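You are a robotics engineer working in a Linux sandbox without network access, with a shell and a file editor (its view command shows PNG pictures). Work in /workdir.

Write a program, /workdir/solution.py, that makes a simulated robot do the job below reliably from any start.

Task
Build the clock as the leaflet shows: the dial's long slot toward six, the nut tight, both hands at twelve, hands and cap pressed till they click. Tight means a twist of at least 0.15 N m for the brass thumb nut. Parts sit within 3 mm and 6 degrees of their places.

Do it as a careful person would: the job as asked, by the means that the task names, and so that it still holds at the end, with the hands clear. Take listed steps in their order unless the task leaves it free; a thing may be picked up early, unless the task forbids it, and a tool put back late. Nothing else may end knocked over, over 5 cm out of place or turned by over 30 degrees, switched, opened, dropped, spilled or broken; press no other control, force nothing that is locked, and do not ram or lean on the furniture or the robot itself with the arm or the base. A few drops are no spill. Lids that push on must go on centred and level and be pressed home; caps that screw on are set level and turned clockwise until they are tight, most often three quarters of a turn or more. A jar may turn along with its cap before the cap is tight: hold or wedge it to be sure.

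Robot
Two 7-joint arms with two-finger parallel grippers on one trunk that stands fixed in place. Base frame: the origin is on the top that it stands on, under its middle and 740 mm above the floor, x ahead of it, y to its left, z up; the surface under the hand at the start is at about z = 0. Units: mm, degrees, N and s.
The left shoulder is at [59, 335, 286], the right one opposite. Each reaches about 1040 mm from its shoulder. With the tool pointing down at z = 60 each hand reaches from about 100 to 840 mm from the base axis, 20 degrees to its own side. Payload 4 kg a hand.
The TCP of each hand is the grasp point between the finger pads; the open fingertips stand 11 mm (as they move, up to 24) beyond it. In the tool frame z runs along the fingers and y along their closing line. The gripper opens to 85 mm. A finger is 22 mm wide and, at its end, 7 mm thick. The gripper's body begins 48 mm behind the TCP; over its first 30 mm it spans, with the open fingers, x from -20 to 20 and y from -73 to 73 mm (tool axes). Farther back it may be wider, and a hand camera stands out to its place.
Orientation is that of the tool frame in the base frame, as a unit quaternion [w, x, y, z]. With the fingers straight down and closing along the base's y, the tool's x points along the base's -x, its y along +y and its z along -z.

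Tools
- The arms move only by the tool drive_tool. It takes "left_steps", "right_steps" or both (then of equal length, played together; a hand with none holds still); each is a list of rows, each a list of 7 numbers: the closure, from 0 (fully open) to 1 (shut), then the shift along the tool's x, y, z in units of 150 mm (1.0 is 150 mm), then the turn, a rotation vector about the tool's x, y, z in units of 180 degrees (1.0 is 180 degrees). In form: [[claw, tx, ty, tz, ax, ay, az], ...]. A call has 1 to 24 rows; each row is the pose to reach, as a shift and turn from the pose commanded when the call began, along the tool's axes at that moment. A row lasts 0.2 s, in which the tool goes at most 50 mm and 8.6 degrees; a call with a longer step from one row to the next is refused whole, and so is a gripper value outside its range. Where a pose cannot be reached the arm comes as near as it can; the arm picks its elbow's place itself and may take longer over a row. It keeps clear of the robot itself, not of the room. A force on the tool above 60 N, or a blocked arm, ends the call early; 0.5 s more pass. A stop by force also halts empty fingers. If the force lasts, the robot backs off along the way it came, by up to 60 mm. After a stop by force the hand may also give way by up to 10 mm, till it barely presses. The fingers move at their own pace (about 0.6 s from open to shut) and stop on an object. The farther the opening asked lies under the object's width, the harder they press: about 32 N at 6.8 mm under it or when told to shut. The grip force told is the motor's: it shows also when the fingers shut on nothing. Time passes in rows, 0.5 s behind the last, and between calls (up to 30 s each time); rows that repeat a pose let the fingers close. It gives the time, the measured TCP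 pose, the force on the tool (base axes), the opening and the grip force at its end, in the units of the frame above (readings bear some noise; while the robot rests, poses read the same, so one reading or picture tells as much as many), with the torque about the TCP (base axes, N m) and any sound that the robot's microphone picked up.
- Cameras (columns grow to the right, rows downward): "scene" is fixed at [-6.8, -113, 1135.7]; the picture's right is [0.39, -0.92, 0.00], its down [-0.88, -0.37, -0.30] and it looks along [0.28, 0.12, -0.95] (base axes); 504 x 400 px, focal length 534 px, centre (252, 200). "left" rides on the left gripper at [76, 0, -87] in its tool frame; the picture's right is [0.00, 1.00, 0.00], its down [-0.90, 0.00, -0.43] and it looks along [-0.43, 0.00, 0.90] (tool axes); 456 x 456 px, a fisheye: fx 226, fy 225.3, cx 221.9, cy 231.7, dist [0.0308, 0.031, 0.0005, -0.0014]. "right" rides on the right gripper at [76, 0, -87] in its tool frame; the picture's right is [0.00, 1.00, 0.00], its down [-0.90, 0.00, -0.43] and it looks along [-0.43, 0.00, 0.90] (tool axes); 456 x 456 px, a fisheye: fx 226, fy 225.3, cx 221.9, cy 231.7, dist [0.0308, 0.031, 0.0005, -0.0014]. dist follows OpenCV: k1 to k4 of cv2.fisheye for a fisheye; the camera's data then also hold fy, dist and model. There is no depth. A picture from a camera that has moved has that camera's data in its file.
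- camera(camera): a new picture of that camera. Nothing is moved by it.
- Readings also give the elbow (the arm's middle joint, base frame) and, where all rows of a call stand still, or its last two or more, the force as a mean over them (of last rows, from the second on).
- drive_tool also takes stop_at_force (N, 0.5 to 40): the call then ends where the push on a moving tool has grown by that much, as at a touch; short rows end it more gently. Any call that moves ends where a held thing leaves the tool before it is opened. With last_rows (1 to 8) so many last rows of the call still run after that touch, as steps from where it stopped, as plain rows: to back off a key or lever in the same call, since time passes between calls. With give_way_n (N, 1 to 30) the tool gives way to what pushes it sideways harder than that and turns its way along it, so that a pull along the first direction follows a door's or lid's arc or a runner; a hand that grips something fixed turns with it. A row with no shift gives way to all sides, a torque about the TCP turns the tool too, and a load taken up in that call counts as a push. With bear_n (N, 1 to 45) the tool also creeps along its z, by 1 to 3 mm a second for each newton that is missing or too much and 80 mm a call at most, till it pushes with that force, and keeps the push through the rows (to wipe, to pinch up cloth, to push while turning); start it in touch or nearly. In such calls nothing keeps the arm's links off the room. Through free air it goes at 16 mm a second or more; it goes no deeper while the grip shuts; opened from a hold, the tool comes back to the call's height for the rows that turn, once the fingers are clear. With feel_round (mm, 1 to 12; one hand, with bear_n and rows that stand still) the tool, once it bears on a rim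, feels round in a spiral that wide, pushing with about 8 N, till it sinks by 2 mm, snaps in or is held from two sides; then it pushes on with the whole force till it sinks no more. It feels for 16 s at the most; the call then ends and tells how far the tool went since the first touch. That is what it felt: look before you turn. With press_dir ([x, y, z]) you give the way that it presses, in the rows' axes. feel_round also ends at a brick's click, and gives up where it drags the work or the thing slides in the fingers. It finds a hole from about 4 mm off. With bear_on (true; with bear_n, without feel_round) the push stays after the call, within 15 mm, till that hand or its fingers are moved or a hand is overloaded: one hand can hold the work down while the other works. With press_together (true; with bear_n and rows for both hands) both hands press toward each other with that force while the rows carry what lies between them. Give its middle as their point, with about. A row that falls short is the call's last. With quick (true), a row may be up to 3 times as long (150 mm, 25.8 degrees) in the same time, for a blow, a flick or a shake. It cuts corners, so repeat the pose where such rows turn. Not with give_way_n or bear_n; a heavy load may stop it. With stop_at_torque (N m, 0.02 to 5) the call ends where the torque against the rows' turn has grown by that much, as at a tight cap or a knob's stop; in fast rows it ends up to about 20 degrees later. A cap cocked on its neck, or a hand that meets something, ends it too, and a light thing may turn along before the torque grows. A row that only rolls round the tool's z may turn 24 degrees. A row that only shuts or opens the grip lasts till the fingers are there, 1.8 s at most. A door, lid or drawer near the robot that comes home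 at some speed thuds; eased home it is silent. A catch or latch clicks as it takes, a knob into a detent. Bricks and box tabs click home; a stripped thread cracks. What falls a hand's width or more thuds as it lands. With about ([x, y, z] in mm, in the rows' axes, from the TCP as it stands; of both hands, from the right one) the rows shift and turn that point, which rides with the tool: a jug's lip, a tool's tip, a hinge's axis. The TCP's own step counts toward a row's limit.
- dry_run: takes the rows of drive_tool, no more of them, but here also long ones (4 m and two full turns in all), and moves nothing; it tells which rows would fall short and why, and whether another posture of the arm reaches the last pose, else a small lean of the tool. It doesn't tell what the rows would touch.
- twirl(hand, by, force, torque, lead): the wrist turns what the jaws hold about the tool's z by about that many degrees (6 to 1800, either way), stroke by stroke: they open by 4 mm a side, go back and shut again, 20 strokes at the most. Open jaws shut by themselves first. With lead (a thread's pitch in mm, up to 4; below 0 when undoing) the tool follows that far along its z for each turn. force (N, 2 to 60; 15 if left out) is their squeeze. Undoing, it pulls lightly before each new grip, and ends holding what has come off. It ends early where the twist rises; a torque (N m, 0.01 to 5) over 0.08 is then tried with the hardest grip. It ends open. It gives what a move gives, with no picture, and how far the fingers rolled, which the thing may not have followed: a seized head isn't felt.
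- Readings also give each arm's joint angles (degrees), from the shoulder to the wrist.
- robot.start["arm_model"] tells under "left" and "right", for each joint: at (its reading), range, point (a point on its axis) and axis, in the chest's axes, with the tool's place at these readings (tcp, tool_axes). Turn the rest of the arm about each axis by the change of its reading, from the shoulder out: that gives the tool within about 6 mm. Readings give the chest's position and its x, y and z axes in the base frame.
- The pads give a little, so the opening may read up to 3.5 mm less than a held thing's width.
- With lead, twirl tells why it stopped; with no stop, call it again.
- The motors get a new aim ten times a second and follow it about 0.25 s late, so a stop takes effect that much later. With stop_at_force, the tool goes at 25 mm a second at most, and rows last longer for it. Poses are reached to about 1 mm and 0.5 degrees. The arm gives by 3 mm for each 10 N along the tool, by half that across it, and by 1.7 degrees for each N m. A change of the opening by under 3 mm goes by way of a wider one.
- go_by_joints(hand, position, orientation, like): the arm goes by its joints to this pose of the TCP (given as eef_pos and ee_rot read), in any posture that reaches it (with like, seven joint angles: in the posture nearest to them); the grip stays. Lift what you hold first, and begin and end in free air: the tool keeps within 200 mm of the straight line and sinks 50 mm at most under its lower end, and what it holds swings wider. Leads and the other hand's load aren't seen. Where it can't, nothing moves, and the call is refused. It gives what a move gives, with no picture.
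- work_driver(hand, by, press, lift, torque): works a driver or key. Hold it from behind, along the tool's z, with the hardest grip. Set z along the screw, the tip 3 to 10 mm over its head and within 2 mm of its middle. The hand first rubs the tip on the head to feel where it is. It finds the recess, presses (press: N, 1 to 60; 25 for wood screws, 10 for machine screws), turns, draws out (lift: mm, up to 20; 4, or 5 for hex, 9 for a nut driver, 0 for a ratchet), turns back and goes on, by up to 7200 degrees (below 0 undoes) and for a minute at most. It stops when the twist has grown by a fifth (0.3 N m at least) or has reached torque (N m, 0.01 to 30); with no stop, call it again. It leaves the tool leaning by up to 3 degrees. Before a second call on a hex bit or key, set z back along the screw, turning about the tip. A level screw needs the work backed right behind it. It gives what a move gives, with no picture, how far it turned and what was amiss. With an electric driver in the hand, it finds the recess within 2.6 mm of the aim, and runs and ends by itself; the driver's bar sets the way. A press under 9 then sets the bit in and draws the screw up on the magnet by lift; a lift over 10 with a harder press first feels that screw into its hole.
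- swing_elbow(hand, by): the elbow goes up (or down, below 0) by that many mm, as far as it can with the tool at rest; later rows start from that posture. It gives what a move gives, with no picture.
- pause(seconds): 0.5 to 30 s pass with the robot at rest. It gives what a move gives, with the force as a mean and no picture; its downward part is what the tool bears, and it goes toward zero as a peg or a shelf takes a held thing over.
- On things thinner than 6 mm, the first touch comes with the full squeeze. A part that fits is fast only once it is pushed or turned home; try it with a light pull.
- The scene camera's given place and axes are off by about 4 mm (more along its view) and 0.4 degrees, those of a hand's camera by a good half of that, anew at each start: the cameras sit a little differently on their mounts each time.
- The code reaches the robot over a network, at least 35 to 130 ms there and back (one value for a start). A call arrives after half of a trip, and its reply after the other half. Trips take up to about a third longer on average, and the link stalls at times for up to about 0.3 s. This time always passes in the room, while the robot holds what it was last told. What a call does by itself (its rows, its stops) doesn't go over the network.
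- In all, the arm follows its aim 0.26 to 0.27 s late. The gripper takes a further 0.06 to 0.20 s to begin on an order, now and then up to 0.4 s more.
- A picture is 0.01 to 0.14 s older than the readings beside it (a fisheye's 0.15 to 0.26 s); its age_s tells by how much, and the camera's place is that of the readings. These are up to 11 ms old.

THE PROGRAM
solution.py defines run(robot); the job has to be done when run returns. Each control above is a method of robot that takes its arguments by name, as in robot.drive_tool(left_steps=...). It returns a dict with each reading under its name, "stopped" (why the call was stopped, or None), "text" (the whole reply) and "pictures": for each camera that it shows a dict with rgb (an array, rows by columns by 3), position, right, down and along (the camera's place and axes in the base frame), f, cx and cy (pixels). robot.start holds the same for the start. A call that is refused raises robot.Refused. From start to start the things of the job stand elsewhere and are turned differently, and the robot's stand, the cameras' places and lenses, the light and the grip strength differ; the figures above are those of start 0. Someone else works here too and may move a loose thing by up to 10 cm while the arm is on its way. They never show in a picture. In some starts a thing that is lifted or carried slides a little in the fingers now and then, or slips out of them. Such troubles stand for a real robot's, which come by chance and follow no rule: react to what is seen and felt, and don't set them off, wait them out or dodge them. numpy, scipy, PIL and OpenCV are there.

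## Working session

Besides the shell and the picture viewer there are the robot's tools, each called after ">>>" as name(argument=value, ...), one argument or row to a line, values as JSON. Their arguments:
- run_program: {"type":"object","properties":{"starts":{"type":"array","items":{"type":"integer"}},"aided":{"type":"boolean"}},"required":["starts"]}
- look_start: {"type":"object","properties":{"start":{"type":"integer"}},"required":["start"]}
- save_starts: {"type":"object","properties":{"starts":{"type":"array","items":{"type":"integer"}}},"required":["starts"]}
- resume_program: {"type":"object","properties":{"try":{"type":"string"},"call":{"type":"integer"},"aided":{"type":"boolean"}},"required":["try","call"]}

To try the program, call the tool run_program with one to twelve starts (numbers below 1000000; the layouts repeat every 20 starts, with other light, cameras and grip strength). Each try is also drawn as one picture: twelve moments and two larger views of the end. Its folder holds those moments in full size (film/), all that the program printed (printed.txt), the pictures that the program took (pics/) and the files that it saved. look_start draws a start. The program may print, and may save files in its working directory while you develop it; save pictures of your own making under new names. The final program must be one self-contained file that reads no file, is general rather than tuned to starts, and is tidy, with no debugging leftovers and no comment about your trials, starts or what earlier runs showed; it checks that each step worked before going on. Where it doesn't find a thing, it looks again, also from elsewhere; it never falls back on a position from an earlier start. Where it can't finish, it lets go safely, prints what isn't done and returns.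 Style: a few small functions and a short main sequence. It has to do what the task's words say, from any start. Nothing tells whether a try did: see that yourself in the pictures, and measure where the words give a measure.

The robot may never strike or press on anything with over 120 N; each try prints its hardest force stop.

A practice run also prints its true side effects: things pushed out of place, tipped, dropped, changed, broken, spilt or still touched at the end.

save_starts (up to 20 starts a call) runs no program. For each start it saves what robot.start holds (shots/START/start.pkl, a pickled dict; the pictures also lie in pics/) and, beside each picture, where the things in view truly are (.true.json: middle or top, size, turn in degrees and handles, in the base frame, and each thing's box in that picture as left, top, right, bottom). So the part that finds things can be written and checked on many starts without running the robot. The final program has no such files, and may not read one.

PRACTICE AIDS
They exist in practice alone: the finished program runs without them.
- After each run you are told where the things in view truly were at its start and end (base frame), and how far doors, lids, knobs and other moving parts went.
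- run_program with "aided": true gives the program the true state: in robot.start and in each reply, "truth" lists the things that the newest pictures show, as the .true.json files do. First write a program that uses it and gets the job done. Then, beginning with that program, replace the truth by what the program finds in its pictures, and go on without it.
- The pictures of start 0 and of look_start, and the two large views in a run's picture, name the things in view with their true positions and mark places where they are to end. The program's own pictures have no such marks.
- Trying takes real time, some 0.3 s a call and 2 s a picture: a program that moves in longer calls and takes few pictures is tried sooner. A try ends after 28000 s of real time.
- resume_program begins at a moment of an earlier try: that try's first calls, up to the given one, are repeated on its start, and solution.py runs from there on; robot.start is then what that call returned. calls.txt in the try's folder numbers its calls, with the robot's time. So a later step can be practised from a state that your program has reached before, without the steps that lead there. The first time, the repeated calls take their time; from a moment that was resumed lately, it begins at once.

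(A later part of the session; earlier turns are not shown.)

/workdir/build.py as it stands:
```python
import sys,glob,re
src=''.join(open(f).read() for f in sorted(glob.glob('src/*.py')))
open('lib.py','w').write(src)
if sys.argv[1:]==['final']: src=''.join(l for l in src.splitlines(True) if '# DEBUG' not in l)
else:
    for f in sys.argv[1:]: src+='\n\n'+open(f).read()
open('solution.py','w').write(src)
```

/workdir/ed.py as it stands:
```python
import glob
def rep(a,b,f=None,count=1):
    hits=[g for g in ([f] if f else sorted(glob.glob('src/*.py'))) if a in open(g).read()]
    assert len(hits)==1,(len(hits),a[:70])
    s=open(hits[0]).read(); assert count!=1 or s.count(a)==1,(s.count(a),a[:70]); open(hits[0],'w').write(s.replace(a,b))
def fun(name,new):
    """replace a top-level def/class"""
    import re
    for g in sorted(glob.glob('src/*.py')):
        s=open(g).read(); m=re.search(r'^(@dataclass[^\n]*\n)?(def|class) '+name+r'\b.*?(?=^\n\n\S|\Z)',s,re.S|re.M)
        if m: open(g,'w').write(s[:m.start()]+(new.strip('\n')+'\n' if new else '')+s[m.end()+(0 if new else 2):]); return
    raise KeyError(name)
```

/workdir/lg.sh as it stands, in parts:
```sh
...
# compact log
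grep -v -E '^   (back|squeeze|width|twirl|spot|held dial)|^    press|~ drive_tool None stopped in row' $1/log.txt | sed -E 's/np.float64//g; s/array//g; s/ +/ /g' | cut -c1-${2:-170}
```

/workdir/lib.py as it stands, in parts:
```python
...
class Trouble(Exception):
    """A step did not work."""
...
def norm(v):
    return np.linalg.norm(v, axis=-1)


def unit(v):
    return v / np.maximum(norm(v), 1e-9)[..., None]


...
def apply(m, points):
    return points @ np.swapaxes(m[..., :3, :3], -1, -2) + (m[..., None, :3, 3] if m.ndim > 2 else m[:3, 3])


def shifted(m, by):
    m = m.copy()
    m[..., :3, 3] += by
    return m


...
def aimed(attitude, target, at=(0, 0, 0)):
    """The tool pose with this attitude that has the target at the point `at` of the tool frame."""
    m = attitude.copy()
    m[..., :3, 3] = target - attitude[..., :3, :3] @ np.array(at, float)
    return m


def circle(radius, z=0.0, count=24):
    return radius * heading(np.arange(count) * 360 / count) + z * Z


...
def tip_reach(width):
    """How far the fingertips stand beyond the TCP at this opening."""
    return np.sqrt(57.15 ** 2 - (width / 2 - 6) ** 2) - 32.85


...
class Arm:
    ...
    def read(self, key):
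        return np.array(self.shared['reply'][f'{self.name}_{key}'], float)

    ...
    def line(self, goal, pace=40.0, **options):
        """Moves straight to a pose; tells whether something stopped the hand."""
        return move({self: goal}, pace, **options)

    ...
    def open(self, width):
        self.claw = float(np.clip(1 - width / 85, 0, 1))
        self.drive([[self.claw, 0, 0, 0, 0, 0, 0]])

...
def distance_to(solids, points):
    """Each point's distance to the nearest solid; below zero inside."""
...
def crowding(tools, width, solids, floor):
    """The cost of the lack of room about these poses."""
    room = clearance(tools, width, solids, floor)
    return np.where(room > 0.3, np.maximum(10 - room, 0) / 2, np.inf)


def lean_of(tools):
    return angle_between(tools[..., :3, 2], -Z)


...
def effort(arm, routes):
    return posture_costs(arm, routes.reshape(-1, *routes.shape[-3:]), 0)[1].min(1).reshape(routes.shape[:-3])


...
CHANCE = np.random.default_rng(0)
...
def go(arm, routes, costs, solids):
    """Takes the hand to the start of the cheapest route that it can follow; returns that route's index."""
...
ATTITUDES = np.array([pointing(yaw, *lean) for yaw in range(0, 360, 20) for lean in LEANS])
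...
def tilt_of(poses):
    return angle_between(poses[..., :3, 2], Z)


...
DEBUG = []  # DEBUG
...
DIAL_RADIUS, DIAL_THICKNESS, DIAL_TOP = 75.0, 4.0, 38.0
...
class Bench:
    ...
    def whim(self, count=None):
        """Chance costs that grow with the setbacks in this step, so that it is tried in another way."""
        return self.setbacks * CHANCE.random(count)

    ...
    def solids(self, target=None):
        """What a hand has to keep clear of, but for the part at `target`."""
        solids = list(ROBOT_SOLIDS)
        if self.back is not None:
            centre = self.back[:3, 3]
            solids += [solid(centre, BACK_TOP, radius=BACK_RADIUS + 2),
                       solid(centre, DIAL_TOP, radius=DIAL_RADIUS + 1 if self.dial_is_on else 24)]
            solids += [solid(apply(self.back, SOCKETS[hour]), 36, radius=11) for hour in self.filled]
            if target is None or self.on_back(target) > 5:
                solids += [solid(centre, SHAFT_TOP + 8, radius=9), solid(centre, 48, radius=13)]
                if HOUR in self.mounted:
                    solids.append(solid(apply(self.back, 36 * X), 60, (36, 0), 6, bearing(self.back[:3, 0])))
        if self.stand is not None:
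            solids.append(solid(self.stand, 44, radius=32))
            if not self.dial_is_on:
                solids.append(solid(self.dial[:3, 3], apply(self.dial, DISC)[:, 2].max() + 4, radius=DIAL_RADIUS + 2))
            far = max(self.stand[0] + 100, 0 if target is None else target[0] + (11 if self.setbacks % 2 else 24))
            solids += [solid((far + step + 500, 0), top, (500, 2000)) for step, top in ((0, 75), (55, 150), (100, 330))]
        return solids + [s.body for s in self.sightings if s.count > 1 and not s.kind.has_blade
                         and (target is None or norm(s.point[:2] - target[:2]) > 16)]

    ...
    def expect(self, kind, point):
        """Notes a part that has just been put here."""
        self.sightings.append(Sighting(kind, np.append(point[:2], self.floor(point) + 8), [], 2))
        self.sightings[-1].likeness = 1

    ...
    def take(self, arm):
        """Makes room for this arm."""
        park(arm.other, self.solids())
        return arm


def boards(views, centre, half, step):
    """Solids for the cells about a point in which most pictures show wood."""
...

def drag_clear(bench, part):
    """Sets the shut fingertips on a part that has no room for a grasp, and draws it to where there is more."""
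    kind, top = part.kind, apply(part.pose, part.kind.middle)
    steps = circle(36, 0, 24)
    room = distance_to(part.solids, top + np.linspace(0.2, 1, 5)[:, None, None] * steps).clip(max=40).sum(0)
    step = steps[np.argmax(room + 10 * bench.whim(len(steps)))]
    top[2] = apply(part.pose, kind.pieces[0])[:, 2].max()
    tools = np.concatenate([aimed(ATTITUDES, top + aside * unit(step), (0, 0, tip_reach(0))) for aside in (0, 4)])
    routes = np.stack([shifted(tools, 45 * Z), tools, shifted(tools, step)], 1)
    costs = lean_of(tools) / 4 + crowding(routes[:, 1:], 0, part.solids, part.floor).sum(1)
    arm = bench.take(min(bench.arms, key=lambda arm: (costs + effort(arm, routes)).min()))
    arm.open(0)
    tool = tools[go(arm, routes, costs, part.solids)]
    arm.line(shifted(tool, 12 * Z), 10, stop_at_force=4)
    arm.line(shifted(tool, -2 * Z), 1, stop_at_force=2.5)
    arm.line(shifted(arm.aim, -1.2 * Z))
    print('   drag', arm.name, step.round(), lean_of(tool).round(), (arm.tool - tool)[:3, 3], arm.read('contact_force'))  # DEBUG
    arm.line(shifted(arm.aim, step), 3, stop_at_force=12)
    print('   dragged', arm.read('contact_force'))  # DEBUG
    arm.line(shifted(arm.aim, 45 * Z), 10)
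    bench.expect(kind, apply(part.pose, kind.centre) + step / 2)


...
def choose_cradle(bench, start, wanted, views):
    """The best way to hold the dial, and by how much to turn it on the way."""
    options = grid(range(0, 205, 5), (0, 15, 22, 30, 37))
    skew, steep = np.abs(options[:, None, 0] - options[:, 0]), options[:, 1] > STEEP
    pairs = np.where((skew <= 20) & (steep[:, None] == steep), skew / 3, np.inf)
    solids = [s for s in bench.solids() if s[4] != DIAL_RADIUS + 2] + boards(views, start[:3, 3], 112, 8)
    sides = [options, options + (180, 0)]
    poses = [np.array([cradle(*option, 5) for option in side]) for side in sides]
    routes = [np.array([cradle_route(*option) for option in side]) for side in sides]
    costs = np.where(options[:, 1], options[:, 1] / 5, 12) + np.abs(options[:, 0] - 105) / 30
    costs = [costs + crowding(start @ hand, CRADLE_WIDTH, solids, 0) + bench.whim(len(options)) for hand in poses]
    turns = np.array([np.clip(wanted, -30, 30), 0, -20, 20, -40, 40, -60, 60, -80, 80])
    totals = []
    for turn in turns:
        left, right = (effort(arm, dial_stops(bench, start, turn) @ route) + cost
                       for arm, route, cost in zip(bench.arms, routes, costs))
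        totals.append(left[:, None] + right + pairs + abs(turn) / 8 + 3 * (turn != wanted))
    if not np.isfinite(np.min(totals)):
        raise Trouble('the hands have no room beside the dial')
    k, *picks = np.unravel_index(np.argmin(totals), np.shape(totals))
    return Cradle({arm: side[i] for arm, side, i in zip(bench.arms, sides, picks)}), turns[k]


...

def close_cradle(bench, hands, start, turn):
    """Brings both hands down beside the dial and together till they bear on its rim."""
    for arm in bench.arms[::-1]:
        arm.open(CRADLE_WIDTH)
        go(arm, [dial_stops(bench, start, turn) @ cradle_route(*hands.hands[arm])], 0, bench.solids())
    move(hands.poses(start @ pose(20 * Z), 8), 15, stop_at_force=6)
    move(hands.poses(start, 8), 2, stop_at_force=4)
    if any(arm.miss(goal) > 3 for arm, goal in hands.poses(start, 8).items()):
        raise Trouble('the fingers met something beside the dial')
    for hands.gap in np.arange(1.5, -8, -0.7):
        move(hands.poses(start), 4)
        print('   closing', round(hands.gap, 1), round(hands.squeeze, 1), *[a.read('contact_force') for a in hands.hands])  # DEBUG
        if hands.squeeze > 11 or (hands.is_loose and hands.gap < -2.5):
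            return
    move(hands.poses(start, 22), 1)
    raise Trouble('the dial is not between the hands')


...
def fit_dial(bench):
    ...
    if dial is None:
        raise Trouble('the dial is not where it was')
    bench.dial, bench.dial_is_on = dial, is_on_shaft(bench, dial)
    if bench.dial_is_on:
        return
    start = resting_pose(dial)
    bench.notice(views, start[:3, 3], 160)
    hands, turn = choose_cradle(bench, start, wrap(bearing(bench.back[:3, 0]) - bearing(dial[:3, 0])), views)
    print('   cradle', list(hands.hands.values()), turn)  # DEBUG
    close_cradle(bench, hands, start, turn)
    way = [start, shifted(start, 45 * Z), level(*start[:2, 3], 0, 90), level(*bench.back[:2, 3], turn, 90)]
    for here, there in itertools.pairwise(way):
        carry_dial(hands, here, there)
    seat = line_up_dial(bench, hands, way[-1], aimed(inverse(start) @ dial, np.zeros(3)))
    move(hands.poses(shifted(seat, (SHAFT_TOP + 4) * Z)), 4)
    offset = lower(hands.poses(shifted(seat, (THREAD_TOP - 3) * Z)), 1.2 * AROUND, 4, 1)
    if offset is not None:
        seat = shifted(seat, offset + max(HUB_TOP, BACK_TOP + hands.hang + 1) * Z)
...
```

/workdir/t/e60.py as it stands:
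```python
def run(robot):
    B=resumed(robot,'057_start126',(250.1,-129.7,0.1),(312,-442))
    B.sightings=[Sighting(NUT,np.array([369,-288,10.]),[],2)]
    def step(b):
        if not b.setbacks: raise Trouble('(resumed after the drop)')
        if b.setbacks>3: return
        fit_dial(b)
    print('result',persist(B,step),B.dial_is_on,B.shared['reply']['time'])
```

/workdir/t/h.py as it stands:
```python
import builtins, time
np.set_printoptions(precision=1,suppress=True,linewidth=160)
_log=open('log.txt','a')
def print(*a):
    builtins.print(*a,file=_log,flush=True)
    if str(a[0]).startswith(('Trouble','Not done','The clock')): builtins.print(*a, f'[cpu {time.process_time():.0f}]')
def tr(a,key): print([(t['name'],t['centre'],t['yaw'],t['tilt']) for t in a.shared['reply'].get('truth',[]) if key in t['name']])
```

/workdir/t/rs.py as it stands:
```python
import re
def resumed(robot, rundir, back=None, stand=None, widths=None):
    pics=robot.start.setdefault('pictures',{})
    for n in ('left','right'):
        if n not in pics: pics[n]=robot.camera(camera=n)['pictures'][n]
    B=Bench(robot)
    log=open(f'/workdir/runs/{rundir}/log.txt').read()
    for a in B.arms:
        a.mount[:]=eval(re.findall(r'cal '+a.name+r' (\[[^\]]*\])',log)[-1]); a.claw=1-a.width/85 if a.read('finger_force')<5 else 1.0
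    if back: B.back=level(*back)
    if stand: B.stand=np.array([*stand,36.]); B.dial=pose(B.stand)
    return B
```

```bash
cd /workdir; cat > /tmp/e.py <<'EOF'
exec(open('ed.py').read())
fun('drag_clear','''def drag(bench, touches, step, solids, floor):
    """Sets the shut fingertips on one of these points of a thing, and draws it along by a step."""
    tools = np.concatenate([aimed(ATTITUDES, touch, (0, 0, tip_reach(0))) for touch in touches])
    routes = np.stack([shifted(tools, 45 * Z), tools, shifted(tools, step)], 1)
    costs = lean_of(tools) / 4 + crowding(routes[:, 1:], 0, solids, floor).sum(1)
    arm = bench.take(min(bench.arms, key=lambda arm: (costs + effort(arm, routes)).min()))
    arm.open(0)
    tool = tools[go(arm, routes, costs, solids if bench.dial_is_on else bench.solids())]
    arm.line(shifted(tool, 14 * Z), 10, stop_at_force=4)
    arm.line(shifted(tool, -5 * Z), 1, stop_at_force=2.5)
    print('   drag', arm.name, step.round(), lean_of(tool).round(), (arm.tool - tool)[:3, 3], arm.read('contact_force'))  # DEBUG
    arm.line(shifted(arm.aim, step), norm(step) / 22, bear_n=4)
    print('   dragged', (arm.tool - tool)[:3, 3], arm.read('contact_force'))  # DEBUG
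    arm.line(shifted(arm.aim, 45 * Z), 10)


def drag_clear(bench, part):
    """Draws a part that has no room for a grasp to where there is more."""
    kind, top = part.kind, apply(part.pose, part.kind.middle)
    steps = circle(36, 0, 24)
    room = distance_to(part.solids, top + np.linspace(0.2, 1, 5)[:, None, None] * steps).clip(max=40).sum(0)
    step = steps[np.argmax(room + 10 * bench.whim(len(steps)))]
    top[2] = apply(part.pose, kind.pieces[0])[:, 2].max()
    drag(bench, [top, top + 4 * unit(step)], step, part.solids, part.floor)
    bench.expect(kind, apply(part.pose, kind.centre) + step / 2)
''')
rep("""            if not self.dial_is_on:
                solids.append""","""            if not self.dial_is_on and target is None:
                solids.append""")
rep("""    solids = [s for s in bench.solids() if s[4] != DIAL_RADIUS + 2] + boards(views, start[:3, 3], 112, 8)""",
"""    solids = bench.solids(start[:3, 3]) + boards(views, start[:3, 3], 112, 8)""")
rep('''    """The best way to hold the dial, and by how much to turn it on the way."""''','''    """The best way to hold the dial, and by how much to turn it on the way; None where there is no room."""''')
rep("""    if not np.isfinite(np.min(totals)):
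        raise Trouble('the hands have no room beside the dial')
""","""    if not np.isfinite(np.min(totals)):
        return None, 0
""")
rep("""    print('   cradle', list(hands.hands.values()), turn)  # DEBUG
""","""    if hands is None:
        drag_dial(bench, start)
        raise Trouble('the hands had no room beside the dial')
    print('   cradle', list(hands.hands.values()), turn)  # DEBUG
""")
rep('''def close_cradle(bench, hands, start, turn):''','''def drag_dial(bench, at):
    """Draws a dial that has fallen down from what it leans on, or else toward the ground between stand and back."""
    between = (bench.stand + bench.back[:3, 3]) / 2 + CHANCE.uniform((0, -40, 0), (80, 40, 0))
    way = unit((at[:3, 2] if tilt_of(at) > 8 else between - at[:3, 3]) * [1, 1, 0])
    touches = [apply(at, out * way + DIAL_THICKNESS * Z) for out in (25, 40)]
    drag(bench, touches, 70 * way, bench.solids(at[:3, 3]), touches[1][2] - 10)


def close_cradle(bench, hands, start, turn):''')
EOF
python3 -c "exec(open('/tmp/e.py').read())"; sed -i 's/b.setbacks>3/b.setbacks>4/' t/e60.py; python3 build.py t/h.py t/rs.py t/e60.py
```

```text
(no output)
```

>>> resume_program(
  try="057_start126",
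  call=81,
)

```text
start 126: the program ran to its end; ended at 466 s after 160 calls; force stops 0; side effects: none; picture: runs/061_start126/film.png
truly, at the start (base frame, mm): oak clock back middle [264.0, -130.0, 33.0], turned -90.0 degrees; orange glass bead middle [97.0, 171.0, 10.0], turned 165.0 degrees; green glass bead middle [347.0, 292.0, 10.0], turned 4.0 degrees; green glass bead middle [88.0, 222.0, 10.0], turned -158.0 degrees; blue glass bead middle [310.0, 25.0, 10.0], turned 37.0 degrees; green glass bead middle [76.0, 52.0, 10.0], turned -1.0 degrees; green glass bead middle [82.0, 102.0, 10.0], turned 142.0 degrees; blue glass bead middle [125.0, 127.0, 10.0], turned -165.0 degrees; green glass bead middle [169.0, 298.0, 10.0], turned 178.0 degrees; green glass bead middle [172.0, 222.0, 19.0], turned 104.0 degrees; blue glass bead middle [93.0, -144.0, 10.0], turned 79.0 degrees; green glass bead middle [396.0, 152.0, 10.0], turned -177.0 degrees; sand dollar dial middle [313.0, -445.0, 38.0], turned -90.0 degrees; brass thumb nut middle [369.0, -288.0, 11.0], turned 69.0 degrees; short hour hand middle [134.0, -567.0, 3.0], turned -139.0 degrees; long minute hand middle [267.0, -325.0, 15.0], turned -114.0 degrees
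truly, at the end (base frame, mm): oak clock back middle [264.0, -130.0, 33.0], turned -90.0 degrees; orange glass bead middle [97.0, 171.0, 10.0], turned 165.0 degrees; green glass bead middle [347.0, 292.0, 10.0], turned 4.0 degrees; blue glass bead middle [310.0, 25.0, 10.0], turned 37.0 degrees; green glass bead middle [76.0, 52.0, 10.0], turned -1.0 degrees; green glass bead middle [82.0, 102.0, 10.0], turned 142.0 degrees; blue glass bead middle [125.0, 127.0, 10.0], turned -165.0 degrees; green glass bead middle [169.0, 298.0, 10.0], turned 178.0 degrees; green glass bead middle [172.0, 222.0, 19.0], turned 104.0 degrees; blue glass bead middle [93.0, -144.0, 10.0], turned 79.0 degrees; green glass bead middle [-27.0, 224.0, 10.0], turned -145.0 degrees; green glass bead middle [396.0, 152.0, 10.0], turned -177.0 degrees; sand dollar dial middle [252.0, -130.0, 36.0], turned -89.0 degrees; brass thumb nut middle [369.0, -288.0, 11.0], turned 69.0 degrees; short hour hand middle [134.0, -567.0, 3.0], turned -139.0 degrees; long minute hand middle [267.0, -325.0, 15.0], turned -114.0 degrees
Trouble: (resumed after the drop). [cpu 1]
Trouble: the hands had no room beside the dial. [cpu 10]
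Trouble: the dial slipped from the hands. [cpu 21]
```

```bash
cd /workdir; cat runs/061_start126/log.txt | sed -E 's/np.float64//g; s/array//g; s/ +/ /g' | cut -c1-150 | head -110
```

```text
Trouble: (resumed after the drop).
 spot (([ 252., -154., 48.]), (0.0)) 1.14
 spot (([ 249. , -160.6, 44.7]), (24.0)) 1.5
 dial [ 250.2 -159.2 53. ] 5.5 25.2 0.89
 ~ drive_tool None stopped in row 11 (left hand): the force on the tool changed by as muc
 drag left [ -5. -70. 0.] 0.0 [ 0.2 -0. 5.5] [ 0.4 -0.6 1. ]
 dragged [ -4.1 -69.9 -24.2] [0.1 3.3 4.2]
Trouble: the hands had no room beside the dial.
 spot (([ 248., -154., 48.]), (0.0)) 1.3
 spot (([ 251. , -160.6, 44.7]), (24.0)) 1.36
 dial [ 252. -159.8 53.5] 5.0 25.1 0.59
 cradle [([140., 22.]), ([340., 0.])] -4.944337429719525
 closing 1.5 0.3 [-0.6 0.1 0.6] [-0.5 -0.4 0.7]
 closing 0.8 1.2 [-1.3 0.2 0.1] [-0.3 -0.4 -0.3]
 closing 0.1 1.5 [-1.6 0.1 -0.7] [-0.1 -0.4 -0.4]
 closing -0.6 3.0 [-1.4 0.1 0.5] [ 0.8 -2. -0.4]
 closing -1.3 4.9 [-2.6 0.8 0.2] [ 1.7 -1.2 -1.8]
 closing -2.0 8.1 [-3. 1.8 0.3] [ 3.9 -2.7 0.7]
 closing -2.7 9.3 [-4.1 2.7 0. ] [ 3.3 -3. -1.4]
 closing -3.4 11.8 [-4.6 2.9 0.4] [ 5.6 -2.8 -1. ]
 squeeze 0.5
Trouble: the dial slipped from the hands.
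 spot (([ 256., -158., 36.]), (0.0)) 1.5
 spot (([ 256. , -161.9, 45.9]), (24.0)) 1.71
 dial [ 253.9 -161.7 52.3] -3.4 25.0 0.91
 cradle [([140., 22.]), ([340., 0.])] 3.461412702240864
 closing 1.5 -0.3 [0.9 0.6 0.3] [-0.3 -0.7 -0.4]
 closing 0.8 -1.1 [0.4 0. 0.1] [-0.5 0.6 0.1]
 closing 0.1 -0.2 [ 0.1 -0.3 -0.2] [ 0.1 -0.1 0.3]
 closing -0.6 0.5 [-0.1 0. 0.3] [ 0.5 0.2 -0.4]
 closing -1.3 0.4 [ 0.4 0.1 -0.6] [ 0.2 -1.3 -0.1]
 closing -2.0 3.4 [-1.1 1.6 1.9] [ 1. -0.9 -0.5]
 closing -2.7 6.0 [-1.5 2.2 1.8] [ 2.4 -2.6 -0.6]
 closing -3.4 9.9 [-4. 2.9 -0.3] [ 3.9 -3.3 -0.5]
 closing -4.1 11.3 [-3.7 3.1 3.6] [ 4.7 -4. -1. ]
 squeeze 11.6
 squeeze 10.4
 squeeze 12.6
 squeeze 13.1
 squeeze 11.4
 squeeze 11.5
 squeeze 10.5
 squeeze 14.0
 squeeze 9.5
 held dial [-1.8 -1.3 -0.4] [-1. -0.2 -0.9] 0.8
 back [ 250.9 -129. ] 0.3 0.71
 lower [0. 0.] -0.1 (([-3. , 1.9]), ([-4.8, 2.9, -0.6])) (([ 1.5, -2.1]), ([ 5.6, -3.3, -1.1]))
 spot (([ 251.1, -129.8, 36. ]), (0.0)) 1.7
 dial [ 250.8 -131. 35. ] 1.2 0.5 0.75
 back [ 250.6 -130.7] -0.0 0.87
result True True 465.6
```

```bash
cd /workdir && ls && wc -l src/* && ls runs | tail -30
```

```text
base0.py
build.py
data
dd.py
dv.py
ed.py
fin.sh
kin0.py
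lg.sh
lib.py
lib0.py
mont.py
parts_px.py
pics
runs
shots
solution.py
src
src_old_0045
src_old_1600
src_old_1800
src_old_2000
src_old_2100
src_old_2300
start0
t
tab.py
v
   182 src/a_geo.py
   164 src/b_arm.py
   235 src/c_plan.py
   108 src/d_see.py
   204 src/e_parts.py
   142 src/f_back.py
   238 src/g_bench.py
   365 src/h_handle.py
   240 src/i_steps.py
   316 src/j_main.py
  2194 total
049_start115
050_start95
051_start97
052_start97
053_start100
053_start102
053_start106
053_start107
053_start108
053_start112
053_start113
053_start117
053_start135
054_start106
055_start135
056_start135
057_start120
057_start121
057_start122
057_start123
057_start124
057_start125
057_start126
057_start127
057_start128
057_start129
058_start128
059_start128
060_start126
061_start126
```

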